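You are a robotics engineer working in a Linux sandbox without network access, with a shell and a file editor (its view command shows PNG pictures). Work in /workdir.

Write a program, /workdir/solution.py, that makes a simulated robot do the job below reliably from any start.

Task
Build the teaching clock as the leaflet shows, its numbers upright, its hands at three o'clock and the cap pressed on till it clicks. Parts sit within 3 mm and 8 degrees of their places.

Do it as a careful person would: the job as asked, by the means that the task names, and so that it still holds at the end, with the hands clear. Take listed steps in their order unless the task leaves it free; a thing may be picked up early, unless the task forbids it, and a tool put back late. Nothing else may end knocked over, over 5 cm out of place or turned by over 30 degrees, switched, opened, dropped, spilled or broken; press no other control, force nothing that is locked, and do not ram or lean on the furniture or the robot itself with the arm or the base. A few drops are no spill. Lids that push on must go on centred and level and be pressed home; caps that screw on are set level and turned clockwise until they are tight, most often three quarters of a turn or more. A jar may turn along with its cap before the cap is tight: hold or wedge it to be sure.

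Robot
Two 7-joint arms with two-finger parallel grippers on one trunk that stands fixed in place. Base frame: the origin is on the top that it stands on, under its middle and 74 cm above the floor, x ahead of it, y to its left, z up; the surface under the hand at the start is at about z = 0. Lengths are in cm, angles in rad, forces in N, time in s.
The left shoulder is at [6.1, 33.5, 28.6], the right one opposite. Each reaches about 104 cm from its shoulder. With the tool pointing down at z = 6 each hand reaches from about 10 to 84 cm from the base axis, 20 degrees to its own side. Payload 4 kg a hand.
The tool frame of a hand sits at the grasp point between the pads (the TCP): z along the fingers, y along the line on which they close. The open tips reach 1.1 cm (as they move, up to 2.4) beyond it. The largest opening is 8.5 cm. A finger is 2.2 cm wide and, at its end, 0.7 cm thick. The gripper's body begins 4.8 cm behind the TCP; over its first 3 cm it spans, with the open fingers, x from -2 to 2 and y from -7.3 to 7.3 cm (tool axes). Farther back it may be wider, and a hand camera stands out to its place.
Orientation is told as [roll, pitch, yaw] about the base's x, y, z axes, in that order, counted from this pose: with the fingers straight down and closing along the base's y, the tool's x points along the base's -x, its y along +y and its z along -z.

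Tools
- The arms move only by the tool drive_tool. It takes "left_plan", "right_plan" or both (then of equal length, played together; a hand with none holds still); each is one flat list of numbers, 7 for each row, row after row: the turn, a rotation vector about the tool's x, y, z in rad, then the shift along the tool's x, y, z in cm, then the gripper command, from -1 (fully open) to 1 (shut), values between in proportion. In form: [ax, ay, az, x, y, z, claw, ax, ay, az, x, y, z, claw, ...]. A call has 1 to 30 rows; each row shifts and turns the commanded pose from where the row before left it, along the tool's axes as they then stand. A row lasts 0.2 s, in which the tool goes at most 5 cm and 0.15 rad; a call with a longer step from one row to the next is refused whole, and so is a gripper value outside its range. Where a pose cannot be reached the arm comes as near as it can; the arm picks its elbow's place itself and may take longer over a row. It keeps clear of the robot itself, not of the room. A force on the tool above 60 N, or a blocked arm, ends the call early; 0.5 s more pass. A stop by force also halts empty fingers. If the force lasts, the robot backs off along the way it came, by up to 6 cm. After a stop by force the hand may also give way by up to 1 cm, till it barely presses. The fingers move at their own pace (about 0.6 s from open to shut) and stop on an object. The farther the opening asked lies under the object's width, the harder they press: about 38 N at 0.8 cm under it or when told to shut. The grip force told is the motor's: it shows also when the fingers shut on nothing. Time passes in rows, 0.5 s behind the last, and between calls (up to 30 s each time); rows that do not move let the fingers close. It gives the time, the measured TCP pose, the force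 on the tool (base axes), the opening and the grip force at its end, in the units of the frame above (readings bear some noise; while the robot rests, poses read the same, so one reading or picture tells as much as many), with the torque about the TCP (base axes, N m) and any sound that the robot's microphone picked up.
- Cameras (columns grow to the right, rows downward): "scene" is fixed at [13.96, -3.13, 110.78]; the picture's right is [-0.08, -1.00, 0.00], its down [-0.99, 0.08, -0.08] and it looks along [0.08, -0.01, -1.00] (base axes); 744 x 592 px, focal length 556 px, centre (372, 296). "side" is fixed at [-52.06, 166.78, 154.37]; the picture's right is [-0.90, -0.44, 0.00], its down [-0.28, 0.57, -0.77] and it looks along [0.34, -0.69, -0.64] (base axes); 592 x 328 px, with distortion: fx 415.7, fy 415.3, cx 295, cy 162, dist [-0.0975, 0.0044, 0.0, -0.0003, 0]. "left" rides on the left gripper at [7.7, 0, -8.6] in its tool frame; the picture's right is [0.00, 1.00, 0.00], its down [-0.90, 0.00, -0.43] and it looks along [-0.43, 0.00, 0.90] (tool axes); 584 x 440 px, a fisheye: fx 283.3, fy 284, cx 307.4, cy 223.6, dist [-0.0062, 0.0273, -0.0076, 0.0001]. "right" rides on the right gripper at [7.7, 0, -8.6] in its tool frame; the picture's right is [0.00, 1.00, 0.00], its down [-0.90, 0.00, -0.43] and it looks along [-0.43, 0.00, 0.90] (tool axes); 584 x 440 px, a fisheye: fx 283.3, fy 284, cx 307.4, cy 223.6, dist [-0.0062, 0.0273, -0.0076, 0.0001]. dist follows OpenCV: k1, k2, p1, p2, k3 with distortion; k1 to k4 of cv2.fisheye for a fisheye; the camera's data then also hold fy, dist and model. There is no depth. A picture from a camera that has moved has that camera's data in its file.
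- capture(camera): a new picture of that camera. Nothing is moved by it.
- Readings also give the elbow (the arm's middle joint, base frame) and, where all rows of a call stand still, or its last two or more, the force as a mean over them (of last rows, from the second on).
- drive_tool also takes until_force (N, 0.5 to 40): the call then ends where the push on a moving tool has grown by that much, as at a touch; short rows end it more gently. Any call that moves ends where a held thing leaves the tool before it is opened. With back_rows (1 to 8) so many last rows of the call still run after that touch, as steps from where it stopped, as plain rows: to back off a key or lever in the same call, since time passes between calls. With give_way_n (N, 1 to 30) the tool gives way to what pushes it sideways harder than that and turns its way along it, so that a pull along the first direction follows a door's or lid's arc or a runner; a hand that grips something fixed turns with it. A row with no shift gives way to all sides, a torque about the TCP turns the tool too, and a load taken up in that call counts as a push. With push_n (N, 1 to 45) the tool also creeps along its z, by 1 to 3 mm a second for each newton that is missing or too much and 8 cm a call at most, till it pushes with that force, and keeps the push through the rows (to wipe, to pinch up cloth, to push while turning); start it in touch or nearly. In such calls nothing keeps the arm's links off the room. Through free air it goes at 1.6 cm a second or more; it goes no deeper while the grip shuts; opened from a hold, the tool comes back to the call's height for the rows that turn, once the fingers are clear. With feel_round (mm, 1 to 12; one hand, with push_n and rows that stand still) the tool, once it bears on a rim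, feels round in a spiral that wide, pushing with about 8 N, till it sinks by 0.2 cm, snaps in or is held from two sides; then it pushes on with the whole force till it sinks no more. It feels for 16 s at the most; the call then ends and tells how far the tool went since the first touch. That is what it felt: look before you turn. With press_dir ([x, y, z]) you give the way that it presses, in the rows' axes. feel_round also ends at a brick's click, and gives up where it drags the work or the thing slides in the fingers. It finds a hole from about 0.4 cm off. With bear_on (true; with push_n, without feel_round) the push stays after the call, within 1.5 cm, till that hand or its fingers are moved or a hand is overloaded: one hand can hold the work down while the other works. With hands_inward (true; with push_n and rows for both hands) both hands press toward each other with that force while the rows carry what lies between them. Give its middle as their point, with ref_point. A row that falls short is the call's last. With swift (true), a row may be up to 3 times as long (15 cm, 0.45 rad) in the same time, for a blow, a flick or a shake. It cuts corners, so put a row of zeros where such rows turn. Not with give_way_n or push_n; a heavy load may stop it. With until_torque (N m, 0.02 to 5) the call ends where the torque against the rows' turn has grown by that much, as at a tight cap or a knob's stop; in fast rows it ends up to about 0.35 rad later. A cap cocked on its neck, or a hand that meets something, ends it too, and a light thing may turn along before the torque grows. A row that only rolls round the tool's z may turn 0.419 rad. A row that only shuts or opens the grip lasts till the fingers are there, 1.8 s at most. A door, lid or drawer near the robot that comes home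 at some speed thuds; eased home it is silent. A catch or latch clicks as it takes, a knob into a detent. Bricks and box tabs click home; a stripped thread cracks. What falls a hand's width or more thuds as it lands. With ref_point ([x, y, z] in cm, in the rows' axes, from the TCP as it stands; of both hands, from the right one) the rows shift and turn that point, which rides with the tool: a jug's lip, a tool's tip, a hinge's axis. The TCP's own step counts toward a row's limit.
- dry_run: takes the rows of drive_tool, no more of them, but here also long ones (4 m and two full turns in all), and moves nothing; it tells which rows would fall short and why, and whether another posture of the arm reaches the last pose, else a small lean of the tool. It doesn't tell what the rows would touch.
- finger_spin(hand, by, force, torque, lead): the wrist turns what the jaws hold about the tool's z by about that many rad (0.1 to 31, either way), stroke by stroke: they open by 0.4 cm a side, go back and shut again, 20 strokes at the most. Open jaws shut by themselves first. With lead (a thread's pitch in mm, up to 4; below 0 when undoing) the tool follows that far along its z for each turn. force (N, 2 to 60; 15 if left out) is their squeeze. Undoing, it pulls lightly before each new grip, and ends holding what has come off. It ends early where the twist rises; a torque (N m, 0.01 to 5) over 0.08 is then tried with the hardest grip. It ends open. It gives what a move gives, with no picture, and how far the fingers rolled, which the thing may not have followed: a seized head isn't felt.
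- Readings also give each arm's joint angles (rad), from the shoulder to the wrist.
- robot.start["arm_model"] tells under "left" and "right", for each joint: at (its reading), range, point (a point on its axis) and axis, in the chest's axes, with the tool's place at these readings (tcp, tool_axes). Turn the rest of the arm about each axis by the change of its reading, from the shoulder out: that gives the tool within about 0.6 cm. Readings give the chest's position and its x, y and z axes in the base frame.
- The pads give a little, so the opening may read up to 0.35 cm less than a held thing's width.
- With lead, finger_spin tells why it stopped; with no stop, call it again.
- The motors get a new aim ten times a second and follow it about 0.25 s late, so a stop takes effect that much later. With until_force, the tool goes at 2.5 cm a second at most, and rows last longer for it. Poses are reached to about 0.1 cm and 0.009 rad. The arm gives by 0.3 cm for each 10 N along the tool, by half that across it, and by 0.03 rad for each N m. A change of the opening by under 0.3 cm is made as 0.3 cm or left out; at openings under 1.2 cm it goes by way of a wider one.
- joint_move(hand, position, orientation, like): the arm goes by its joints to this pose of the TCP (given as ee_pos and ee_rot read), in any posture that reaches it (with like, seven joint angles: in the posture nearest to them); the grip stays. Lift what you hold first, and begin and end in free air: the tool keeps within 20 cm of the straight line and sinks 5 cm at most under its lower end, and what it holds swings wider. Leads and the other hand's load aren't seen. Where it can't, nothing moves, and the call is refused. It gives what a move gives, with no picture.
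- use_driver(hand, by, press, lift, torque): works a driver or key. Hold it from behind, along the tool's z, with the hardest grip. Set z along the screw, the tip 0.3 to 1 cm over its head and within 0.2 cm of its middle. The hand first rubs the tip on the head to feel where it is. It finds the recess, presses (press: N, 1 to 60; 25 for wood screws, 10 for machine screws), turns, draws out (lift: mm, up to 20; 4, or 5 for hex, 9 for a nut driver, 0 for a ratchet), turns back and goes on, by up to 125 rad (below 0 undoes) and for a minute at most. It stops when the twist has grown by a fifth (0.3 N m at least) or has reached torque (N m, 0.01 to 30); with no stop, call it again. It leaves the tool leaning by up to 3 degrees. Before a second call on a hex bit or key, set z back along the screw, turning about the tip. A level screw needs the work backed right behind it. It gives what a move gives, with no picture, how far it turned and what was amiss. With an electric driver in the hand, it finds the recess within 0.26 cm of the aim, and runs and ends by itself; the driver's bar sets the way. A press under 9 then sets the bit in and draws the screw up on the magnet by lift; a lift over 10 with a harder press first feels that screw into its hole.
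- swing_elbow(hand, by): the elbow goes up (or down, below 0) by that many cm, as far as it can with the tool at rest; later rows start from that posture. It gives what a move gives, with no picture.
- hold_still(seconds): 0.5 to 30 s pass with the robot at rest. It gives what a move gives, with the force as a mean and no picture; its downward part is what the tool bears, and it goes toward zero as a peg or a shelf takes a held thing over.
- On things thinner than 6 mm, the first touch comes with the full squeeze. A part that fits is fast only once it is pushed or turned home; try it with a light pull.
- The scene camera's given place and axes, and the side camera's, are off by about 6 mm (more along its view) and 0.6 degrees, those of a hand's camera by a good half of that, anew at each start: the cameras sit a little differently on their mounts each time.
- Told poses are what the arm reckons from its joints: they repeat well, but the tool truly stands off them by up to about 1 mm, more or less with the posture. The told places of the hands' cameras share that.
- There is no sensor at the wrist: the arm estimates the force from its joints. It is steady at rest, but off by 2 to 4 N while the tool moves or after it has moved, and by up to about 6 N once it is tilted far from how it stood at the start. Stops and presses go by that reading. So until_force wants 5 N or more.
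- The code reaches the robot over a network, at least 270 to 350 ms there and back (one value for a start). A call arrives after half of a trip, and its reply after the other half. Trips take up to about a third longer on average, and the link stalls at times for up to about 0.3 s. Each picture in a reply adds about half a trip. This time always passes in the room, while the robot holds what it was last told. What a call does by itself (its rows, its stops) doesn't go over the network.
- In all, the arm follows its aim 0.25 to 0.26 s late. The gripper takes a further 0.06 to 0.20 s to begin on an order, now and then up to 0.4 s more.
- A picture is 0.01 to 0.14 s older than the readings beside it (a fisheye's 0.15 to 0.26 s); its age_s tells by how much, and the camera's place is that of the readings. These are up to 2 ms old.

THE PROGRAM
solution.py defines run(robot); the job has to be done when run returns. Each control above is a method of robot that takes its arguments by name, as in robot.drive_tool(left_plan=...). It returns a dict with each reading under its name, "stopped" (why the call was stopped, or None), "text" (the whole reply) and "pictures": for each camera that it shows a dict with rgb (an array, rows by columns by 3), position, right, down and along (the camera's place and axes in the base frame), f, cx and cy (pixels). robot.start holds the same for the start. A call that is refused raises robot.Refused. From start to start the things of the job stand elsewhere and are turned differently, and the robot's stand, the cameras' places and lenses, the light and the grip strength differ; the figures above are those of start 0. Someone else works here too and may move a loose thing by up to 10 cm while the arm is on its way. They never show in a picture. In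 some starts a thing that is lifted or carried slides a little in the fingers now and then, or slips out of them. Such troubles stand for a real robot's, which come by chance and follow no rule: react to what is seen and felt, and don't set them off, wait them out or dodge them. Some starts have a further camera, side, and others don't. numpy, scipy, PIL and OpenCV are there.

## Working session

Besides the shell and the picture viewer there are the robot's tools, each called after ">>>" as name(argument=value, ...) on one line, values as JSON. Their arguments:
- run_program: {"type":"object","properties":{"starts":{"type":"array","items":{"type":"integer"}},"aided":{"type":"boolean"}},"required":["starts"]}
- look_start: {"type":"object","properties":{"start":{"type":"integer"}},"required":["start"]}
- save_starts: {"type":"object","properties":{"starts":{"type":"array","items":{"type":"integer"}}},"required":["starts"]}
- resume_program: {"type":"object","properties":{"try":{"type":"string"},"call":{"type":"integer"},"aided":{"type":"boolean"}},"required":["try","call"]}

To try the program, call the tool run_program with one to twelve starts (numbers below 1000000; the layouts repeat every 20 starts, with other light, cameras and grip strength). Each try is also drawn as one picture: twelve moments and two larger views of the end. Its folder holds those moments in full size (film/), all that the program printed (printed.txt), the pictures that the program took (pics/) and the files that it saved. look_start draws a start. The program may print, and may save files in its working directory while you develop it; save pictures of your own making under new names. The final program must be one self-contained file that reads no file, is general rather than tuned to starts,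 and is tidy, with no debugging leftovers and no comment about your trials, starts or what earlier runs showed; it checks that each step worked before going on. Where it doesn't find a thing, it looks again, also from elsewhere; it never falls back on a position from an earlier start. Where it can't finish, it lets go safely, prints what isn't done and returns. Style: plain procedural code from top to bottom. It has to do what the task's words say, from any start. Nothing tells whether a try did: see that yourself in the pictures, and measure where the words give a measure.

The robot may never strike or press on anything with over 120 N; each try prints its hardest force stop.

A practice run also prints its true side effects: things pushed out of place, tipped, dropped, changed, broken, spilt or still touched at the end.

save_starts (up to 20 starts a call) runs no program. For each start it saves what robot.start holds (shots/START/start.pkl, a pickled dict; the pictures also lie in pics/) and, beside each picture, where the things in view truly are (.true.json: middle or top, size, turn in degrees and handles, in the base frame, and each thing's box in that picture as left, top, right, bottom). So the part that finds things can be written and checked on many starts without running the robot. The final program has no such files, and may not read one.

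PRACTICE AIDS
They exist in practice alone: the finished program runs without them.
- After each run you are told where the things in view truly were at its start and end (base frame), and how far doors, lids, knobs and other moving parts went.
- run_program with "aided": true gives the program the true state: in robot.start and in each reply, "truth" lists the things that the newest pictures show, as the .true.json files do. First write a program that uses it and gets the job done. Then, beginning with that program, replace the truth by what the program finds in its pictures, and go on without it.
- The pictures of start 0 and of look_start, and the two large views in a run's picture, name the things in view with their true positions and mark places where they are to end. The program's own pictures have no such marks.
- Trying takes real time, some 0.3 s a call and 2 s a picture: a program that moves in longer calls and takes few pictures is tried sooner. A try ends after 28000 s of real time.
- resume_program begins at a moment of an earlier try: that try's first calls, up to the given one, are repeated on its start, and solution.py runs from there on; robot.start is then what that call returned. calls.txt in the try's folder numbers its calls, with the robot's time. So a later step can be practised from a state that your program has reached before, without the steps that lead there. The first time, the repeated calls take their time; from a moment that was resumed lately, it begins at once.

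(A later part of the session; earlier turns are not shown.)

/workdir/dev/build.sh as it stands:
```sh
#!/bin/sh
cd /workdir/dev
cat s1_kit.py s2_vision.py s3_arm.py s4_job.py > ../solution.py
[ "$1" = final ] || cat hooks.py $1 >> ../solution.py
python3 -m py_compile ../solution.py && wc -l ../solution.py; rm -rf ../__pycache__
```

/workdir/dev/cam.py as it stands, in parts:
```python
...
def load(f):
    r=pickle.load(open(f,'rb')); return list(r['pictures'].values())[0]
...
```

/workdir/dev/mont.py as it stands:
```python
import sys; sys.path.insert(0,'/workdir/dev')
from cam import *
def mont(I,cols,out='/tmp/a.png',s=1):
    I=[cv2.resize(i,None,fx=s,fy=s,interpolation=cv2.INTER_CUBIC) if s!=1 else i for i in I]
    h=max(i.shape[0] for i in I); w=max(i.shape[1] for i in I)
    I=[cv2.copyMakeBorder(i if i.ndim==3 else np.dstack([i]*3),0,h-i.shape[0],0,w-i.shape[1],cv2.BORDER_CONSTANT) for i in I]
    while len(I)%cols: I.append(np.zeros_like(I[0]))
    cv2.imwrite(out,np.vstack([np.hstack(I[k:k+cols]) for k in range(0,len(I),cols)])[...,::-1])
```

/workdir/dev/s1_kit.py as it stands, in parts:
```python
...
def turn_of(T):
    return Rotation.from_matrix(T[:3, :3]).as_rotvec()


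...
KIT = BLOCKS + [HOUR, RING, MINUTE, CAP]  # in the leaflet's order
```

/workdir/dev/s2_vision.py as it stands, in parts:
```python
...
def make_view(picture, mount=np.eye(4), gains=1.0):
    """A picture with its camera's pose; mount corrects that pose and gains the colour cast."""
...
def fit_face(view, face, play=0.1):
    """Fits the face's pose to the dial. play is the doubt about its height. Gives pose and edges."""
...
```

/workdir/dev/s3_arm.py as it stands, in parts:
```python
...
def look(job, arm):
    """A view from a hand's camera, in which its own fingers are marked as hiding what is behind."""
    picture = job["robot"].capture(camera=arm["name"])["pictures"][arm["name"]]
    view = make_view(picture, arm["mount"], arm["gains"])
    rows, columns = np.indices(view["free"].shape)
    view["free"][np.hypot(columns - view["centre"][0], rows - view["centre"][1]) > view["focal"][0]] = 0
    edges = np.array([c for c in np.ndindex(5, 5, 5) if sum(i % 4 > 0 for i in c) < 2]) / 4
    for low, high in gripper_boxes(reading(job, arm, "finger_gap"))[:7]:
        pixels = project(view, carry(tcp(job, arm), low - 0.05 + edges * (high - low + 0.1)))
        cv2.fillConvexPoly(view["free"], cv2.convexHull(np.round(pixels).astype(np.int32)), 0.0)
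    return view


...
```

```bash
cd /workdir
sed -i 's/{"[a-z]* joints allow[^]]*\]//' runs/007_start16/printed.txt; sed -n 1,150p runs/007_start16/printed.txt | cut -c1-220
```

```text
  #1 t4 joint r travel<park<take_turn<look_from<lo [ 30.   -50.01  19.96] F [-0.9  2.4  0.3] gap 8.52 0.1 [-1.44  0.66 -1.25  1.87  0.48  1.36  2.45]  
  #2 t5 drive r travel<park<take_turn<look_from<lo [ 30.   -50.01  19.96] F [-0.9  2.4  0.2] gap 8.52 0.1  }
  #3 t7 joint l travel<look_from<look_at<find_face [41.55  8.   16.73] F [0.3 1.7 1. ] gap 8.52 0.0 [-0.02  0.81 -0.99  1.52  0.48  1.32  2.12]  
  #4 t8 drive l travel<look_from<look_at<find_face [41.54  8.02 16.76] F [0.3 1.9 1.3] gap 8.52 0.2  }
  #5 PIC1 left look<look_from<look_at<find_face
    face [-0.06  0.09 -0.14 -0.1  -0.16  0.11] 267
  #6 t10 joint l travel<look_from<calibrate_camera [42.07  6.85 16.77] F [0.  1.4 0.1] gap 8.52 0.0 [ 0.02  0.83 -0.98  1.48  0.48  1.34  2.11]  
  #7 t11 drive l travel<look_from<calibrate_camera [42.06  6.85 16.78] F [-0.2  1.6  0.2] gap 8.52 0.0  }
  #8 PIC2 left look<look_from<calibrate_camera
  #9 t14 joint l travel<look_from<calibrate_camera [40.42  5.93 13.93] F [0.3 1.4 0.6] gap 8.52 0.0 [ 0.18  0.87 -0.95  1.5   0.63  1.38  2.71]  
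  #10 t16 drive l travel<look_from<calibrate_camera [40.36  5.85  9.69] F [0.9 0.8 2. ] gap 8.52 0.1  }
  #11 PIC3 left look<look_from<calibrate_camera
  #12 t17 drive l rise<travel<look_from<calibrate_ca [40.4   5.88 14.02] F [ 0.7 -0.4 -1.4] gap 8.52 0.0  }
  #13 t22 joint l travel<look_from<calibrate_camera [40.35  7.77 13.96] F [ 0.9 -0.8 -1.6] gap 8.52 0.1 [-0.17  0.78 -1.04  1.76  0.5   0.99  1.34]  
  #14 t23 drive l travel<look_from<calibrate_camera [40.38  7.71  9.66] F [ 0.4 -1.   0. ] gap 8.52 0.1  }
  #15 PIC4 left look<look_from<calibrate_camera
  #16 t25 drive l rise<travel<look_from<calibrate_ca [40.36  7.78 14.03] F [ 0.2  0.3 -2.3] gap 8.52 0.2  }
  #17 t29 joint l travel<look_from<calibrate_camera [36.39 14.29 13.98] F [ 1.3 -0.7  0.1] gap 8.52 0.1 [-0.51  0.66 -1.24  2.14  0.68  0.7   0.42]  
  #18 t30 drive l travel<look_from<calibrate_camera [36.42 14.25 11.69] F [0.7 0.2 1.3] gap 8.52 0.1  }
  #19 PIC5 left look<look_from<calibrate_camera
    face [-0.01  0.01 -0.12 -0.24 -0.25 -0.  ] 265
    face [-0.16 -0.04 -0.18 -0.2  -0.1   0.01] 262
    face [-0.    0.17 -0.14 -0.1  -0.1  -0.01] 257
    face [-0.11  0.33 -0.12 -0.26 -0.15  0.01] 247
CAL left [ 0.16  0.11 -0.11 -0.13  0.01  0.2 ] [0.95 0.99 1.06] [ 36.76   7.04   0.    -0.    -0.   -90.08]
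  #20 t32 drive l rise<travel<park<take_turn<look_fr [36.36 14.29 13.99] F [ 1.  -0.7 -1.6] gap 8.52 0.1  }
  #21 t38 joint l travel<park<take_turn<look_from<ca [30.01 50.03 20.  ] F [ 0.8 -0.8  0.3] gap 8.52 0.1 [-1.44  0.66 -1.25  1.87  0.49  1.37  2.44]  
  #22 t40 drive l travel<park<take_turn<look_from<ca [30.01 50.02 20.  ] F [ 0.7 -0.6  0.2] gap 8.52 0.0  }
  #23 t45 joint r travel<look_from<calibrate_camera [42.29  7.04 16.74] F [-2.  -1.6 -0.6] gap 8.52 0.1 [ 0.38  0.95 -0.86  1.12  0.46  1.45  2.02]  
  #24 t46 drive r travel<look_from<calibrate_camera [42.29  7.03 16.74] F [-2.1 -1.7 -0.6] gap 8.52 0.0  }
  #25 PIC6 right look<look_from<calibrate_camera
  #26 t50 joint r travel<look_from<calibrate_camera [40.5  13.98 13.95] F [-1.5  0.8 -0.8] gap 8.52 0.1 [ 0.68  1.1  -0.78  0.8   0.59  1.66  2.73]  
  #27 t51 drive r travel<look_from<calibrate_camera [40.58 13.97  9.71] F [-0.5 -0.8 -0.3] gap 8.52 0.1  }
  #28 PIC7 right look<look_from<calibrate_camera
  #29 t52 drive r rise<travel<look_from<calibrate_ca [40.53 13.95 13.98] F [-0.2  0.5 -1.4] gap 8.52 0.0  }
  #30 t58 joint r travel<look_from<calibrate_camera [40.62  0.06 14.01] F [ 0.   0.7 -0.5] gap 8.52 0.0 [ 0.05  0.83 -0.97  1.61  0.48  1.02  1.24]  
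  #31 t59 drive r travel<look_from<calibrate_camera [40.59  0.1   9.72] F [ 0.6  1.5 -0.6] gap 8.52 0.0  }
  #32 PIC8 right look<look_from<calibrate_camera
  #33 t61 drive r rise<travel<look_from<calibrate_ca [40.57  0.04 14.08] F [-1.3  0.2 -0.3] gap 8.52 0.0  }
  #34 t65 joint r travel<look_from<calibrate_camera [36.61  3.53 14.02] F [-0.5  0.  -0.8] gap 8.52 0.1 [ 0.1   0.74 -1.05  1.84  0.73  0.77  0.1 ]  
  #35 t66 drive r travel<look_from<calibrate_camera [36.53  3.52 11.76] F [-1.1 -1.4 -0.6] gap 8.52 0.0  }
  #36 PIC9 right look<look_from<calibrate_camera
    face [ 0.3   0.01  0.02 -0.1  -0.12  0.13] 208
    face [ 0.18  0.17  0.03  0.02 -0.12  0.12] 219
    face [ 0.16 -0.12 -0.02 -0.15 -0.01  0.11] 229
    face [-0.02 -0.23  0.   -0.26 -0.03  0.16] 232
CAL right [ 0.19  0.    0.01 -0.05  0.2  -0.12] 1.0 [ 36.81   7.03   0.     0.     0.   -89.79]
  #37 t73 drive r rise<travel<look_from<look_at<loca [36.58  3.55 14.07] F [-1.2  1.3 -0.2] gap 8.52 0.0  }
  #38 t80 joint r travel<look_from<look_at<locate [ 36.35 -18.86  13.94] F [-0.4  0.5  0. ] gap 8.52 0.1 [-0.35  0.75 -1.11  1.89  0.55  1.16  2.14]  
  #39 t81 drive r travel<look_from<look_at<locate [ 36.33 -18.89  13.73] F [-0.4 -0.2  0.1] gap 8.52 0.1  }
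  #40 PIC10 right look<look_from<look_at<locate
    saw block 1 [ 31.47 -19.72   0.4    0.     0.   -50.13] {'block 1': '[ 31.47 -19.72   0.4  -50.13]', 'block 3': '[ 38.92 -26.     0.4  -70.35]', 'block 6': '[  32.07  -26.59    0.4  -105.07]', 'block 8': '[  39.48  -
  #41 t87 joint r travel<park<take_turn<look_from<lo [ 29.99 -49.98  20.01] F [-0.5  0.8 -0.7] gap 8.52 0.0 [-1.44  0.66 -1.24  1.86  0.48  1.37  2.46]  
  #42 t88 drive r travel<park<take_turn<look_from<lo [ 30.   -49.97  20.01] F [-0.6  0.7 -0.6] gap 8.52 0.1  }
  #43 t91 joint l travel<look_from<look_at<locate [42.26 37.49 13.98] F [-1.2  0.2 -0.2] gap 8.52 0.0 [-0.73  0.79 -1.05  1.76  0.63  1.28  2.6 ]  
  #44 t92 drive l travel<look_from<look_at<locate [42.29 37.5  13.73] F [ 1.  -0.7  1. ] gap 8.52 0.0  }
  #45 PIC11 left look<look_from<look_at<locate
    saw block 2 [  37.83   36.49    0.4    -0.     -0.   -125.01] {'block 2': '[  37.83   36.49    0.4  -125.01]', 'block 4': '[ 30.93  29.59   0.4  -14.88]', 'block 9': '[ 30.93  36.51   0.4  -60.06]', 'block 12': '[ 37
  #46 t96 joint l travel<park<take_turn<look_from<lo [30.01 50.01 20.03] F [ 1.  -1.8 -2.4] gap 8.52 0.1 [-1.44  0.65 -1.24  1.86  0.47  1.36  2.46]  
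  #47 t97 drive l travel<park<take_turn<look_from<lo [30.04 50.   20.  ] F [ 1.1 -1.5 -2.4] gap 8.52 0.1  }
  #48 t101 joint r travel<look_from<look_at<locate [ 43.53 -18.65  14.03] F [ 0.5  0.6 -2.2] gap 8.52 0.1 [-0.27  0.83 -1.01  1.65  0.55  1.27  2.27]  
  #49 t102 drive r travel<look_from<look_at<locate [ 43.55 -18.63  13.74] F [ 0.3  0.3 -2.4] gap 8.52 0.0  }
  #50 PIC12 right look<look_from<look_at<locate
    saw block 5 None {'minute hand': '[ 46.2  -30.42   0.4   94.78]'}
  #51 t106 joint r travel<look_from<look_at<locate [ 40.01 -13.49  13.96] F [-2.1  0.5  0. ] gap 8.52 0.1 [-0.08  1.   -1.34  1.72  0.94  1.54  2.86]  
  #52 t107 drive r travel<look_from<look_at<locate [ 40.   -13.49  13.75] F [-1.9  0.   0. ] gap 8.52 0.0  }
  #53 PIC13 right look<look_from<look_at<locate
    saw block 5 None {}
  #54 t113 joint r travel<park<scene_view<spots_to_se [ 30.   -50.02  20.  ] F [ 0.7 -0.2  0.2] gap 8.52 0.1 [-1.44  0.66 -1.25  1.87  0.48  1.37  2.45]  
  #55 t114 drive r travel<park<scene_view<spots_to_se [ 30.   -50.02  19.99] F [ 0.7 -0.1  0.1] gap 8.52 0.0  }
  #56 PIC14 scene scene_view<spots_to_search<locate
  #57 t130 joint l travel<look_from<look_at<locate [31.74 39.26 13.98] F [ 0.5 -0.5 -1. ] gap 8.52 0.0 [-0.65  0.37 -0.85  2.25  0.64  0.9  -2.6 ]  
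  #58 t131 drive l travel<look_from<look_at<locate [31.73 39.26 13.76] F [ 0.5  0.  -0.7] gap 8.52 0.1  }
  #59 PIC15 left look<look_from<look_at<locate
    saw block 5 None {'block 7': '[ 37.85  43.34   0.4  -70.03]'}
  #60 t148 joint l travel<park<take_turn<look_from<lo [30.05 49.99 19.97] F [ 1.4 -0.1 -1.6] gap 8.52 0.2 [-1.44  0.66 -1.24  1.86  0.48  1.37  2.44]  
  #61 t149 drive l travel<park<take_turn<look_from<lo [30.04 49.99 19.98] F [ 1.2 -0.3 -1.5] gap 8.52 0.2  }
  #62 t153 joint r travel<look_from<look_at<locate [ 43.52 -18.62  13.99] F [ 0.3  0.7 -1.5] gap 8.52 0.0 [-0.28  0.83 -1.02  1.65  0.56  1.27  2.26]  
  #63 t154 drive r travel<look_from<look_at<locate [ 43.48 -18.65  13.76] F [ 0.7  0.3 -1.1] gap 8.52 0.2  }
  #64 PIC16 right look<look_from<look_at<locate
    saw block 5 None {}
  #65 t169 joint r travel<look_from<look_at<locate [ 44.28 -51.64  14.04] F [ 0.5 -1.7 -1.1] gap 8.52 0.0 [-0.9   0.73 -0.99  1.81  0.91  1.19 -2.42]  
  #66 t170 drive r travel<look_from<look_at<locate [ 44.29 -51.63  13.71] F [-0.8 -0.8  0.1] gap 8.52 0.0  }
  #67 PIC17 right look<look_from<look_at<locate
    saw block 5 None {}
  #68 t182 joint r travel<look_from<look_at<locate [ 37.98 -23.12  14.04] F [-0.3  1.4  0.7] gap 8.52 0.0 [-0.73  0.7  -1.21  2.06  0.53  0.86  1.2 ]  
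  #69 t183 drive r travel<look_from<look_at<locate [ 37.98 -23.14  13.74] F [-0.5  1.1  0.6] gap 8.52 0.0  }
  #70 PIC18 right look<look_from<look_at<locate
    saw block 5 None {}
  #71 t187 joint r travel<look_from<look_at<locate [ 55.81 -21.94  13.98] F [0.3 3.  2.2] gap 8.52 0.0 [-0.34  0.92 -0.89  1.34  0.46  1.27  1.82]  
  #72 t188 drive r travel<look_from<look_at<locate [ 55.84 -21.95  13.76] F [0.1 1.6 2.2] gap 8.52 0.2  }
  #73 PIC19 right look<look_from<look_at<locate
    saw block 5 None {}
  #74 t202 joint r travel<look_from<look_at<locate [ 37.97 -30.88  14.01] F [ 0.4 -0.6  0.7] gap 8.52 0.0 [-0.02  0.41 -0.35  2.04  0.41  0.93 -2.55]  
  #75 t203 drive r travel<look_from<look_at<locate [ 37.98 -30.87  13.76] F [ 1.3 -1.7  0.6] gap 8.52 0.2  }
  #76 PIC20 right look<look_from<look_at<locate
    saw block 5 None {}
  #77 t214 joint r travel<look_from<look_at<locate [37.95 -5.11 14.05] F [0.  0.6 0.2] gap 8.52 0.1 [-0.16  0.74 -1.1   1.89  0.59  0.84  0.77]  
  #78 t215 drive r travel<look_from<look_at<locate [37.98 -5.13 13.76] F [0.5 0.5 0.7] gap 8.52 0.1  }
  #79 PIC21 right look<look_from<look_at<locate
    saw block 5 None {}
  #80 t220 joint r travel<look_from<look_at<locate [ 23.48 -18.03  13.99] F [-1.  -1.4  0.1] gap 8.52 0.0 [-0.39  0.66 -1.34  2.23  0.53  0.98  1.84]  
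  #81 t221 drive r travel<look_from<look_at<locate [ 23.53 -18.01  13.74] F [ 0.6 -1.2 -0.1] gap 8.52 0.1  }
  #82 PIC22 right look<look_from<look_at<locate
    saw block 5 None {}
  #83 t236 joint r travel<look_from<look_at<locate [ 54.03 -30.86  14.  ] F [-0.3 -0.6 -0.4] gap 8.52 0.1 [-0.2   0.76 -0.66  1.5   0.66  1.26 -2.58]  
  #84 t237 drive r travel<look_from<look_at<locate [ 53.98 -30.87  13.72] F [-1.  -0.7 -0.5] gap 8.52 0.1  }
  #85 PIC23 right look<look_from<look_at<locate
    saw block 5 None {}
  #86 t248 joint r travel<look_from<look_at<locate [51.86 -5.54 14.03] F [-1.   0.1  0.5] gap 8.52 0.0 [-0.13  0.85 -0.97  1.56  0.59  0.93  0.61]  
  #87 t248 drive r travel<look_from<look_at<locate [51.84 -5.52 13.74] F [-0.1 -0.1  1.9] gap 8.52 0.0  }
  #88 PIC24 right look<look_from<look_at<locate
    saw block 5 None {}
  #89 t255 joint r travel<look_from<look_at<locate [ 23.52 -35.98  14.05] F [-0.2  0.7 -2. ] gap 8.52 0.1 [-1.13  0.63 -1.44  2.33  0.62  1.08  2.39]  
  #90 t256 drive r travel<look_from<look_at<locate [ 23.53 -35.99  13.76] F [-0.4  0.9 -1. ] gap 8.52 0.0  }
  #91 PIC25 right look<look_from<look_at<locate
    saw block 5 None {}
  #92 t262 joint r travel<look_from<look_at<locate [19.97  5.15 13.98] F [-1.6 -1.5  0.2] gap 8.52 0.0 [ 0.65  0.84 -1.    1.62  0.61  1.33  2.54]  
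  #93 t263 drive r travel<look_from<look_at<locate [20.    5.14 13.76] F [ 0.1 -0.9  0.7] gap 8.52 0.2  }
  #94 PIC26 right look<look_from<look_at<locate
    saw block 5 None {}
  #95 t270 joint r travel<look_from<look_at<locate [ 37.95 -59.14  14.06] F [-0.1  2.   0.1] gap 8.52 0.0 [-1.33  0.82 -0.98  1.62  0.52  1.24  2.17]  
  #96 t271 drive r travel<look_from<look_at<locate [ 37.98 -59.12  13.79] F [-0.2  2.3  0.3] gap 8.52 0.1  }
  #97 PIC27 right look<look_from<look_at<locate
    saw block 5 None {}
  #98 t273 joint r travel<park<take_turn<look_from<lo [ 29.95 -50.03  20.  ] F [-0.7  1.6  0. ] gap 8.52 0.0 [-1.45  0.65 -1.25  1.87  0.48  1.36  2.45]  
  #99 t274 drive r travel<park<take_turn<look_from<lo [ 29.98 -50.    20.  ] F [-0.6  1.2 -0.1] gap 8.52 0.1  }
  #100 t278 joint l travel<look_from<look_at<locate [41.5  17.93 14.01] F [ 1.3  1.  -0.7] gap 8.52 0.0 [-0.27  0.8  -1.03  1.71  0.55  1.23  2.23]  
  #101 t279 drive l travel<look_from<look_at<locate [41.47 18.02 13.75] F [ 1.2  0.3 -0.1] gap 8.52 0.0  }
  #102 PIC28 left look<look_from<look_at<locate
    saw block 5 None {}
  #103 t284 joint l travel<park<take_turn<look_from<lo [30.02 49.98 20.  ] F [ 1.8 -0.2 -0.8] gap 8.52 0.2 [-1.43  0.65 -1.23  1.86  0.47  1.36  2.46]  
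  #104 t285 drive l travel<park<take_turn<look_from<lo [30.04 49.98 20.  ] F [ 2.  -0.4 -1. ] gap 8.52 0.0  }
  #105 t300 joint r travel<look_from<look_at<locate [ 53.99 -48.81  14.01] F [ 0.4 -1.  -0.1] gap 8.52 0.0 [-0.65  0.84 -0.87  1.5   0.87  1.3  -2.37]  
  #106 t301 drive r travel<look_from<look_at<locate [ 54.05 -48.86  13.73] F [ 0.8 -0.2  0.2] gap 8.52 0.1  }
  #107 PIC29 right look<look_from<look_at<locate
    saw block 5 None {}
  #108 t317 joint r travel<look_from<look_at<locate [ 23.53 -54.02  13.96] F [-1.9  0.8  0.4] gap 8.52 0.0 [-1.59  0.92 -1.52  2.12  0.92  1.44  2.75]  
  #109 t318 drive r travel<look_from<look_at<locate [ 23.52 -54.03  13.74] F [-1.6  0.5  0. ] gap 8.52 0.0  }
  #110 PIC30 right look<look_from<look_at<locate
    saw block 5 None {}
  #111 t321 joint r travel<park<take_turn<look_from<lo [ 30.02 -50.    20.06] F [-1.   1.3 -0.4] gap 8.52 0.1 [-1.44  0.66 -1.24  1.86  0.48  1.38  2.44]  
  #112 t322 drive r travel<park<take_turn<look_from<lo [ 29.97 -50.01  20.03] F [-1.   1.3 -0.4] gap 8.52 0.0  }
  #113 t326 joint l travel<look_from<look_at<locate [21.83 21.98 14.02] F [0.5 1.8 0.1] gap 8.52 0.1 [-0.84  0.57 -1.51  2.43  0.48  0.77  1.31]  
  #114 t328 drive l travel<look_from<look_at<locate [21.85 21.96 13.74] F [0.2 0.  0.3] gap 8.52 0.1  }
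  #115 PIC31 left look<look_from<look_at<locate
    saw block 5 None {}
  #116 t340 joint l travel<look_from<look_at<locate [38.   30.84 13.97] F [ 0.1  0.1 -0.5] gap 8.52 0.0 [-0.02  0.41 -0.36  2.04  0.41  0.93 -2.55]  
  #117 t341 drive l travel<look_from<look_at<locate [37.99 30.84 13.76] F [0.1 0.1 0.1] gap 8.52 0.0  }
  #118 PIC32 left look<look_from<look_at<locate
```

View /workdir/runs/007_start16/film.png

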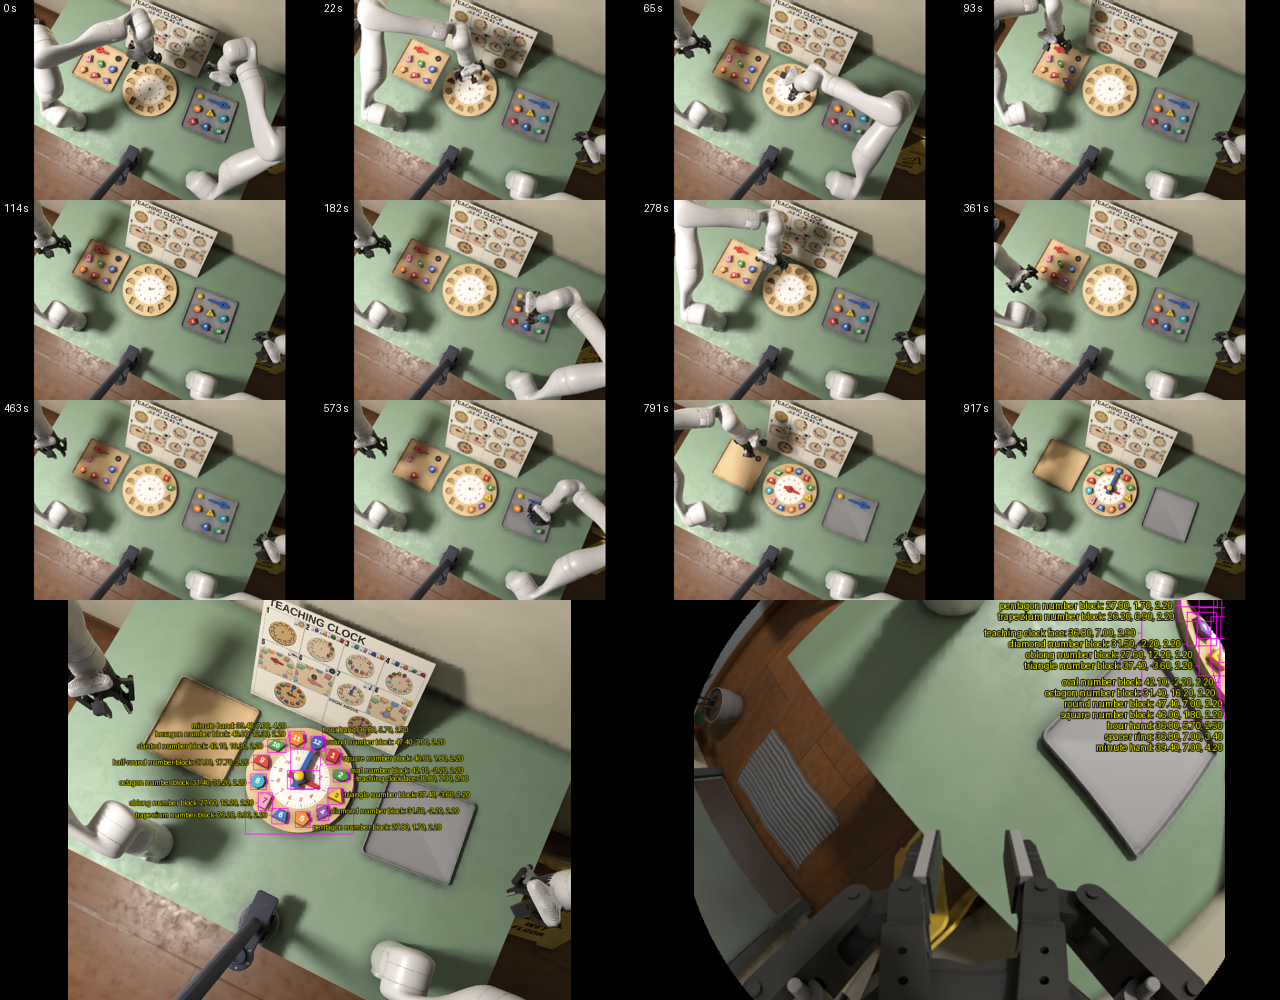

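```bash
cd /workdir; awk '/=====/{f=1} f' runs/007_start16/printed.txt | grep -vE 'travel|PIC|  held|  pick ok|insert True|let_go' | sed 's/  }//; s/<install//' | cut -c1-150 | head -190
```

```text
===== block 1
  plan block 1 [ 31.44 -19.68   0.4    0.     0.   -50.25] 39 [('right', 180.0, 0.45, 0, -1.04), ('right', 90.0, 0.45, 0, -1.0)]
    saw block 1 [ 31.43 -19.72   0.4    0.     0.   -50.15] {}
  #140 t412 drive r pick [ 32.02 -19.26   4.27] F [ 0.2 -0.2 -0.5] gap 4.32 0.1
  #141 t414 drive r set_gap<pick [ 32.02 -19.25   4.28] F [ 0.  -0.1 -0.3] gap 2.92 31.6
  #142 t417 drive r install [46.7   1.81  7.26] F [-1.6  1.1 -0.3] gap 2.88 32.1
    fit held_pose [ 0.06  0.03 -0.02  0.79 -0.3   0.53] [0.94 1.  ]
    face [ 0.02 -0.09 -0.01 -0.09  0.08  0.06] 205
  #144 t419 drive r insert [46.68  1.71  6.16] F [-1.8  0.6 -0.7] gap 2.88 31.6
  #145 t422 drive r insert [46.76  1.79  5.3 ] F [-0.8 -2.   6. ] gap 2.88 31.5
    face [-0.    0.06  0.02 -0.12  0.13 -0.06] 178
    fit is_seated [-0.03 -0.09  0.02 -0.29 -1.36 -0.11] [0.99 1.  ]
  seated True
===== block 2
  plan block 2 [  37.85   36.51    0.4    -0.     -0.   -124.37] 32 [('left', 270.0, 0.45, 0, -0.95), ('left', 270.0, 0.6, 0, -0.5)]
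    saw block 2 [  37.85   36.47    0.4    -0.     -0.   -125.73] {}
  #156 t441 drive l pick [38.3  37.14  4.33] F [-0.2  0.6  0.4] gap 3.96 0.0
  #157 t443 drive l set_gap<pick [38.31 37.15  4.33] F [-0.3  0.7  0.4] gap 2.56 32.2
  #158 t447 drive l install [42.07 -1.37  8.1 ] F [ 1.1  0.6 -1.5] gap 2.56 32.0
    fit held_pose [-0.11 -0.04 -0.01  0.51 -0.04  0.22] [0.98 0.99]
    face [-0.01 -0.    0.05 -0.11 -0.02 -0.18] 22
  #160 t449 drive l insert [42.12 -1.42  6.19] F [-0.1 -0.2  0.3] gap 2.56 31.9
  #161 t452 drive l insert [42.12 -1.41  4.9 ] F [ 0.8 -0.6  0.8] gap 2.56 31.9
    face [ 0.02  0.    0.02  0.01 -0.01 -0.14] 22
    fit is_seated [ 0.03 -0.05 -0.08 -0.46 -0.68 -1.05] [0.98 1.  ]
  seated True
===== block 3
  plan block 3 [ 38.89 -26.05   0.4    0.     0.   -70.81] 78 [('right', 210.0, 0.45, 4, -0.93), ('right', 90.0, 0.45, 0, -0.71)]
    saw block 3 [ 38.87 -26.04   0.4    0.     0.   -70.38] {}
  #172 t473 drive r pick [ 38.96 -25.07   4.25] F [ 0.4  0.6 -0.9] gap 4.88 0.1
  #173 t474 drive r set_gap<pick [ 38.96 -25.07   4.28] F [ 0.4  0.6 -0.5] gap 3.44 31.9
  #174 t477 drive r install [37.16 -2.69  7.42] F [-0.8 -0.3 -3.4] gap 3.44 31.1
    fit held_pose [-0.02 -0.19  0.01 -4.19 -0.45  0.31] [0.83 0.97]
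    face [-0.01  0.04 -0.01 -0.03  0.07 -0.05] 81
  #176 t479 drive r insert [37.1  -2.71  7.39] F [-1.3  0.2 -1.8] gap 3.44 32.2
    fit held_pose [ 0.    0.05 -0.01  1.4  -0.21  0.78] [0.9 1. ]
    face [ 0.   -0.02  0.03  0.03  0.12  0.09] 70
  #178 t481 drive r insert [37.13 -2.75  6.22] F [-1.6 -1.1 -2.1] gap 3.44 31.5
  #179 t484 drive r insert [37.14 -2.77  4.98] F [-2.5 -0.9 -1.7] gap 3.44 32.1
    face [ 0.02 -0.02  0.01 -0.01  0.12 -0.04] 56
    fit is_seated [-0.    0.07  0.01  0.07 -1.31  0.19] [0.99 0.98]
  seated True
===== block 4
  plan block 4 [ 30.9   29.59   0.4    0.     0.   -15.17] 29 [('left', 141.7, 0.45, 0, -1.09), ('left', 141.7, 0.6, 0, -0.65)]
    saw block 4 [ 30.93  29.62   0.4    0.     0.   -15.22] {}
  #190 t502 drive l pick [31.59 30.08  4.3 ] F [1.4 0.4 1.2] gap 4.08 0.1
  #191 t503 drive l set_gap<pick [31.6  30.09  4.32] F [1.5 0.7 1.9] gap 2.64 31.8
  #192 t508 drive l install [32.03 -2.71  7.33] F [1.  1.2 0. ] gap 2.64 31.3
    fit held_pose [-0.01  0.04 -0.01 -0.5   0.55 -0.05] [0.96 0.98]
    face [ 0.03  0.02  0.01 -0.06 -0.13 -0.37] 202
  #194 t510 drive l insert [32.01 -2.68  6.27] F [ 1.5 -0.2 -0.4] gap 2.64 31.7
  #195 t512 drive l insert [32.01 -2.62  5.02] F [0.3 0.1 0.8] gap 2.64 32.1
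    face [ 0.05 -0.01  0.   -0.07 -0.14 -0.06] 192
    fit is_seated [-0.05 -0.03 -0.05 -0.34  0.93  0.37] [0.97 0.98]
  seated True
===== block 5
  plan block 5 [  30.97   43.47    0.4    -0.     -0.   -104.81] 46 [('left', 234.0, 0.45, 0, -1.07), ('left', 198.0, 0.45, 0, -1.07)]
    saw block 5 [  30.95   43.39    0.4    -0.     -0.   -105.16] {}
  #204 t527 drive l pick [31.42 44.01  4.22] F [ 0.1 -0.3  0.4] gap 4.92 0.0
  #205 t529 drive l set_gap<pick [31.41 44.01  4.23] F [-0.1 -0.5  0.8] gap 3.52 31.9
  #206 t534 drive l install [27.83  2.4   7.41] F [ 0.   0.5 -1.4] gap 3.52 31.7
    fit held_pose [ 0.07 -0.04  0.01 -2.22 -0.75  0.26] [0.9 1. ]
    face [ 0.25  0.04  0.04 -0.04  0.01 -1.84] 17
  #208 t535 drive l insert [27.76  2.43  6.22] F [ 1.3  0.1 -0.6] gap 3.52 32.4
  #209 t538 drive l insert [27.8   2.39  4.9 ] F [0.2 0.5 0. ] gap 3.52 32.1
    face [ 0.01 -0.02  0.   -0.    0.01 -0.25] 26
    fit is_seated [-0.01  0.02 -0.09 -0.32 -0.43  0.63] [0.72 1.  ]
  seated True
===== block 6
  plan block 6 [  31.99  -26.63    0.4    -0.     -0.   -104.92] 38 [('right', 270.0, 0.45, 4, -0.71), ('right', 270.0, 0.3, 4, -0.42)]
    saw block 6 [  35.2   -27.95    0.4    -0.     -0.   -109.54] {'block 6': '[  35.2   -27.95    0.4  -109.54]'}
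  pick FAILED
  plan block 6 [  35.2   -27.95    0.4    -0.     -0.   -109.54] 40 [('right', 270.0, 0.45, 4, -0.66), ('right', 270.0, 0.3, 4, -0.23)]
    saw block 6 None {}
  pick FAILED
    saw block 6 [  37.27  -28.8     0.4    -0.     -0.   -111.03] {'block 6': '[  37.27  -28.8     0.4  -111.03]'}
  plan block 6 [  37.27  -28.8     0.4    -0.     -0.   -111.03] 41 [('right', 180.0, 0.45, 0, 0.03), ('right', 270.0, 0.45, 4, 0.03)]
    saw block 6 [  37.28  -28.74    0.4    -0.     -0.   -110.65] {}
  #231 t571 drive r pick [ 36.77 -28.55   4.14] F [-1.4  1.2 -1.3] gap 5.44 0.1
  #232 t573 drive r set_gap<pick [ 36.78 -28.57   4.19] F [-1.2  1.1  0.1] gap 4.0 31.6
  #233 t577 drive r install [25.59  6.96  7.94] F [-1.2  0.5 -1.6] gap 4.0 31.3
    fit held_pose [-0.01  0.   -0.01 -0.58 -0.44 -0.52] [0.45 0.99]
    face [-0.11  0.03 -0.11  0.05  0.01  0.16] 15
  #235 t579 drive r insert [25.53  6.93  6.07] F [-0.3 -0.5 -0.9] gap 4.0 32.3
  #236 t582 drive r insert [25.59  6.94  4.82] F [ 0.6 -0.1 -1.7] gap 4.0 31.9
    face [-0.11  0.04 -0.1   0.05  0.    0.22] 23
    fit is_seated [ 0.03 -0.01 -0.08 -0.39 -0.97  0.01] [0.97 0.99]
  seated True
===== block 7
  plan block 7 [ 37.81  43.39   0.4    0.     0.   -70.01] 20 [('left', 180.0, 0.45, 0, -0.94), ('left', 180.0, 0.3, 0, -0.48)]
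    saw block 7 [ 37.88  43.42   0.4    0.     0.   -69.95] {}
  #247 t600 drive l pick [38.6  43.66  4.3 ] F [ 0.  -0.2  0.4] gap 3.6 0.0
  #248 t602 drive l set_gap<pick [38.61 43.67  4.31] F [-0.1 -0.5  0.2] gap 2.2 31.8
  #249 t605 drive l install [28.29 12.26  7.48] F [ 0.8  1.  -0.4] gap 2.2 31.3
    fit held_pose [-0.04 -0.03 -0.01 -0.3  -0.03  0.08] [1. 1.]
    face [-0.03 -0.01 -0.03  0.03  0.03 -0.02] 31
  #251 t607 drive l insert [28.32 12.3   6.17] F [0.4 0.3 0.9] gap 2.2 32.2
  #252 t609 drive l insert [28.37 12.24  4.95] F [ 0.2 -0.3  0.5] gap 2.2 32.1
    face [ 0.03 -0.04 -0.03  0.01 -0.02 -0.22] 22
    fit is_seated [ 0.07 -0.05  0.02 -0.67  0.    0.38] [0.88 1.  ]
  seated True
===== block 8
  plan block 8 [  39.48  -32.89    0.4    -0.     -0.   -144.65] 55 [('right', 180.0, 0.45, 0, -0.91), ('right', 225.0, 0.45, 0, -0.89)]
    saw block 8 [  39.51  -32.9     0.4    -0.     -0.   -145.05] {}
  #263 t627 drive r pick [ 39.96 -33.53   4.22] F [-1.8  1.7 -0.6] gap 4.84 0.1
  #264 t628 drive r set_gap<pick [ 39.98 -33.54   4.25] F [-1.7  1.9 -0.4] gap 3.44 32.3
  #265 t634 drive r install [32.17 16.26 10.34] F [-1.4  1.1 -1.3] gap 3.44 31.5
    fit held_pose [-0.02  0.02 -0.01 -0.51 -0.37 -0.5 ] [0.92 1.  ]
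    face [-0.05  0.04  0.07  0.14  0.06  0.27] 98
  #267 t636 drive r insert [32.17 16.23  6.2 ] F [-0.9  0.7 -1.3] gap 3.44 31.6
  #268 t639 drive r insert [32.17 16.23  4.95] F [ 0.   0.4 -0.1] gap 3.44 32.0
    face [-0.03 -0.01 -0.01 -0.01 -0.01  0.01] 111
    fit is_seated [-0.01 -0.04 -0.14 -0.54 -0.23  0.51] [1. 1.]
  seated True
===== block 9
  plan block 9 [ 30.92  36.53   0.4    0.     0.   -59.94] 23 [('left', 90.0, 0.45, 4, -0.42), ('left', 90.0, 0.6, 4, -0.04)]
    saw block 9 [ 30.97  36.48   0.4    0.     0.   -59.8 ] {}
  #279 t659 drive l pick [31.53 35.88  4.32] F [-0.1 -0.2  0.7] gap 4.08 0.0
  #280 t660 drive l set_gap<pick [31.54 35.88  4.34] F [0.2 0.  0.7] gap 2.68 31.3
  #281 t663 drive l install [36.95 16.84  8.14] F [-1.2  1.1 -0.3] gap 2.68 31.9
    fit held_pose [-0.06  0.05 -0.01 -0.13  0.6   0.1 ] [1. 1.]
    face [ 0.28  1.2  -0.11  0.01 -0.06  9.57] 11
  #283 t664 drive l insert [36.85 16.84  6.25] F [0.2 0.2 0.2] gap 2.68 32.1
  #284 t667 drive l insert [36.93 16.86  4.97] F [ 0.5 -0.5  1.9] gap 2.68 32.1
    face [ 0.08 -0.08 -0.1  -0.   -0.06 -0.5 ] 23
    fit is_seated [-0.02  0.05 -0.06  0.47  0.24 -0.22] [1.   0.99]
  seated True
===== block 10
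  plan block 10 [ 32.65 -33.45   0.4    0.     0.   -75.32] 33 [('right', 157.4, 0.45, 0, -1.08), ('right', 90.0, 0.45, 0, -1.05)]
    saw block 10 [ 32.59 -33.43   0.4    0.     0.   -75.95] {}
  #295 t685 drive r pick [ 33.33 -33.53   4.28] F [ 0.2 -0.8 -0.8] gap 4.24 0.0
  #296 t687 drive r set_gap<pick [ 33.33 -33.53   4.3 ] F [ 0.3 -0.8 -0.6] gap 2.96 32.0
  #297 t692 drive r install [42.68 15.97 10.51] F [-2.7  0.  -1.2] gap 2.96 31.5
    fit held_pose [-0.08  0.02 -0.02  0.14 -0.13  0.49] [0.88 1.  ]
    face [-0.    0.06  0.03  0.01  0.01  0.02] 161
  #299 t695 drive r insert [42.75 15.96  6.25] F [-0.9  1.7 -0.3] gap 2.96 32.3
  #300 t697 drive r insert [42.75 16.02  5.04] F [-0.5  1.8  1.4] gap 2.96 31.9
    face [ 0.01 -0.04  0.02 -0.07 -0.08  0.01] 171
    fit is_seated [-0.04 -0.06  0.05 -0.25 -1.18 -0.11] [0.93 0.99]
  seated True
===== block 11
  plan block 11 [  38.31  -19.2     0.4    -0.     -0.   -110.44] 66 [('right', 90.0, 0.45, 0, -0.72), ('right', 330.0, 0.45, 5, -0.58)]
    saw block 11 [  38.43  -19.17    0.4    -0.     -0.   -110.31] {}
  #309 t712 drive r pick [ 38.18 -19.87   4.18] F [ 1.1 -0.8  0.3] gap 4.84 0.0
  #310 t714 drive r set_gap<pick [ 38.21 -19.88   4.22] F [ 1.4 -1.   0.5] gap 3.44 32.0
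  #311 t718 drive r install [46.04 11.65  8.  ] F [-1.5  1.5 -0.7] gap 3.44 31.8
    fit held_pose [-0.07  0.05  0.03 -1.23  1.96 -0.34] [0.89 1.  ]
    face [ 0.1   0.03  0.03 -0.11 -0.11 -0.03] 103
  #313 t720 drive r insert [45.92 11.6   6.14] F [-0.8  0.2  0.1] gap 3.44 32.0
  #314 t722 drive r insert [45.92 11.64  4.9 ] F [-2.1  3.2  1.7] gap 3.44 31.4
    face [-0.06  0.01  0.02 -0.09 -0.05 -0.  ] 112
    fit is_seated [-0.02 -0.05  0.16 -0.13  0.78  0.93] [0.94 0.99]
  seated True
===== block 12
  plan block 12 [ 37.83  29.58   0.4    0.     0.   -39.92] 123 [('left', 146.25, 0.3, 0, -0.5), ('left', 168.75, 0.3, 0, -0.49)]
    saw block 12 [ 37.83  29.59   0.4    0.     0.   -40.06] {}
  #325 t744 drive l pick [38.32 29.76  4.23] F [0.3 0.5 0.5] gap 4.88 0.0
  #326 t746 drive l set_gap<pick [38.32 29.77  4.24] F [0.3 0.9 0.9] gap 3.44 31.6
  #327 t749 drive l install [47.91  6.71  8.02] F [ 0.8  0.7 -0.5] gap 3.44 31.8
    fit held_pose [-0.02  0.05  0.03 -0.01  0.16 -0.04] [0.98 0.98]
    face [-0.02 -0.11  0.04 -0.25 -0.3  -0.19] 247
  #329 t751 drive l insert [47.83  6.76  6.07] F [ 0.2 -0.3 -0.6] gap 3.44 32.1
  #330 t754 drive l insert [47.75  6.81  4.87] F [ 0.9 -0.2  0. ] gap 3.44 31.7
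    face [ 0.    0.   -0.01 -0.16 -0.19 -0.05] 274
    fit is_seated [-0.07 -0.11  0.16 -0.69  0.28  0.22] [1. 1.]
  seated True
===== hour hand
  plan hour hand [ 44.68  40.93   0.4    0.     0.   -85.76] 16 [('left', 270.0, 0.15, 0, -0.71), ('left', 90.0, 0.15, 5, -0.5)]
    saw hour hand [ 44.73  41.     0.4   -0.    -0.   -90.12] {}
  #339 t770 drive l pick [44.73 41.22  3.  ] F [-0.1  0.  -0.6] gap 5.04 0.1
  #340 t771 drive l set_gap<pick [44.74 41.23  3.03] F [ 0.   0.1 -0.4] gap 3.6 31.7
  #341 t775 drive l install [36.71  7.23  9.21] F [ 0.4  0.9 -1.3] gap 3.6 31.8
    fit held_pose [-0.07 -0.04 -0.01  0.01  0.3   0.05] [0.91 0.7 ]
    face [-0.1  -0.05 -0.   -0.19  0.03 -0.01] 188
  #343 t777 drive l insert [36.71  7.33  8.79] F [ 1.1 -1.1 -0.5] gap 3.6 31.6
  #344 t783 drive l insert [36.75  7.28  4.83] F [-0.8 -0.4  0.2] gap 3.6 31.7
    face [ 0.05 -0.02 -0.01 -0.23  0.07 -0.02] 171
    fit is_seated [ 0.   -0.03 -0.02 -0.1  -0.18 -0.16] [0.93 0.49]
  seated True
===== spacer ring
  plan spacer ring [44.74 29.72  0.4   0.    0.    0.  ] 200 [('left', 195.0, 0.15, 0, -0.36), ('left', 210.0, 0.15, 0, -0.34)]
    saw spacer ring [44.7  29.72  0.4   0.    0.    0.  ] {}
  #353 t796 drive l pick [44.6  29.93  2.98] F [ 0.  -0.3  1.4] gap 4.36 0.1
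  #354 t798 drive l set_gap<pick [44.61 29.94  3.02] F [-0.3 -0.2  1.4] gap 3.2 31.7
  #355 t801 drive l install [36.51  7.33  9.15] F [ 1.3  0.2 -1.8] gap 3.2 31.7
    fit held_pose [-0.03 -0.    0.01 -0.35 -0.01  0.  ] [0.95 0.62]
    face [ 0.05  0.    0.01 -0.28 -0.06 -0.02] 205
  #357 t803 drive l insert [36.57  7.35  8.75] F [ 0.4  0.3 -0.7] gap 3.2 32.4
  #358 t808 drive l insert [36.64  7.28  5.64] F [-0.1  0.1  2.5] gap 3.2 31.5
    face [ 0.02 -0.02 -0.02 -0.34 -0.05  0.  ] 180
```

```bash
cd /workdir; ls runs/007_start16 | head -20; ls runs/007_start16/pics | sed -n '1,14p'; cat > dev/rp.py <<'E'
exec(open('/workdir/dev/tv.py').read()); exec(open('/workdir/dev/s3_arm.py').read()); exec(open('/workdir/dev/s4_job.py').read())
import os
PART={p['name']:p for p in KIT}
def p6(T): return None if T is None else np.r_[T[:3,3],np.degrees(turn_of(T))]
class Fake:
    def __init__(s,pic,c): s.d={'pictures':{c:pic}}
    def capture(s,camera): return s.d
def getlog(run):
    d=glob.glob('/workdir/runs/%s*'%run)[0]; L=pickle.load(open(d+'/log.pk','rb'))
    F=sorted(f for f in glob.glob(d+'/pics/*.png') if not os.path.basename(f).startswith('000_'))
    assert len(F)==len(L),(len(F),len(L))
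    for k,(e,f) in enumerate(zip(L,F)): e['file']=f; e['k']=k+1; e['run']=os.path.basename(d)
    return L
def getview(e):
    pic=dict(e['pic'],rgb=cv2.imread(e['file'])[...,::-1])
    if e['camera']=='scene': return make_view(pic)
    return look(dict(robot=Fake(pic,e['camera']),reply=e['reply']),dict(name=e['camera'],mount=e['mount'],gains=e['gains']))
def show(v,pts=(),mask=True,label=''):
    im=(v['image'].clip(0,1)*255).astype(np.uint8).copy()
    if mask:
        c,_=cv2.findContours((v['free']>.5).astype(np.uint8),cv2.RETR_LIST,cv2.CHAIN_APPROX_NONE); cv2.drawContours(im,c,-1,(255,0,255),1)
    for p in pts: cv2.circle(im,(int(round(p[0])),int(round(p[1]))),1,(0,255,255),-1)
    cv2.putText(im,label,(4,16),0,.5,(255,255,255),1)
    return im
E
cat > /tmp/t4.py <<'E'
exec(open('/workdir/dev/rp.py').read())
L=getlog('007')
I=[]
for e in L:
    if 'insert' in e['who'] and e['part'] in ('block 2','block 5','block 6','block 9','block 3','cap','spacer ring') or e['k'] in (11,15):
        v=getview(e); f,ed=fit_face(v,e['face']); I.append(show(v,ed['pixels'],label=f"{e['k']} {e['part']}"))
mont(I[:9],3,s=.85)
E
python3 /tmp/t4.py
```

```text
calls.txt
film
film.png
log.pk
pics
printed.txt
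solution.py
000_left.json
000_left.png
000_right.json
000_right.png
000_scene.json
000_scene.png
000_side.json
000_side.png
006_left.json
006_left.png
010_left.json
010_left.png
014_left.json
014_left.png
```

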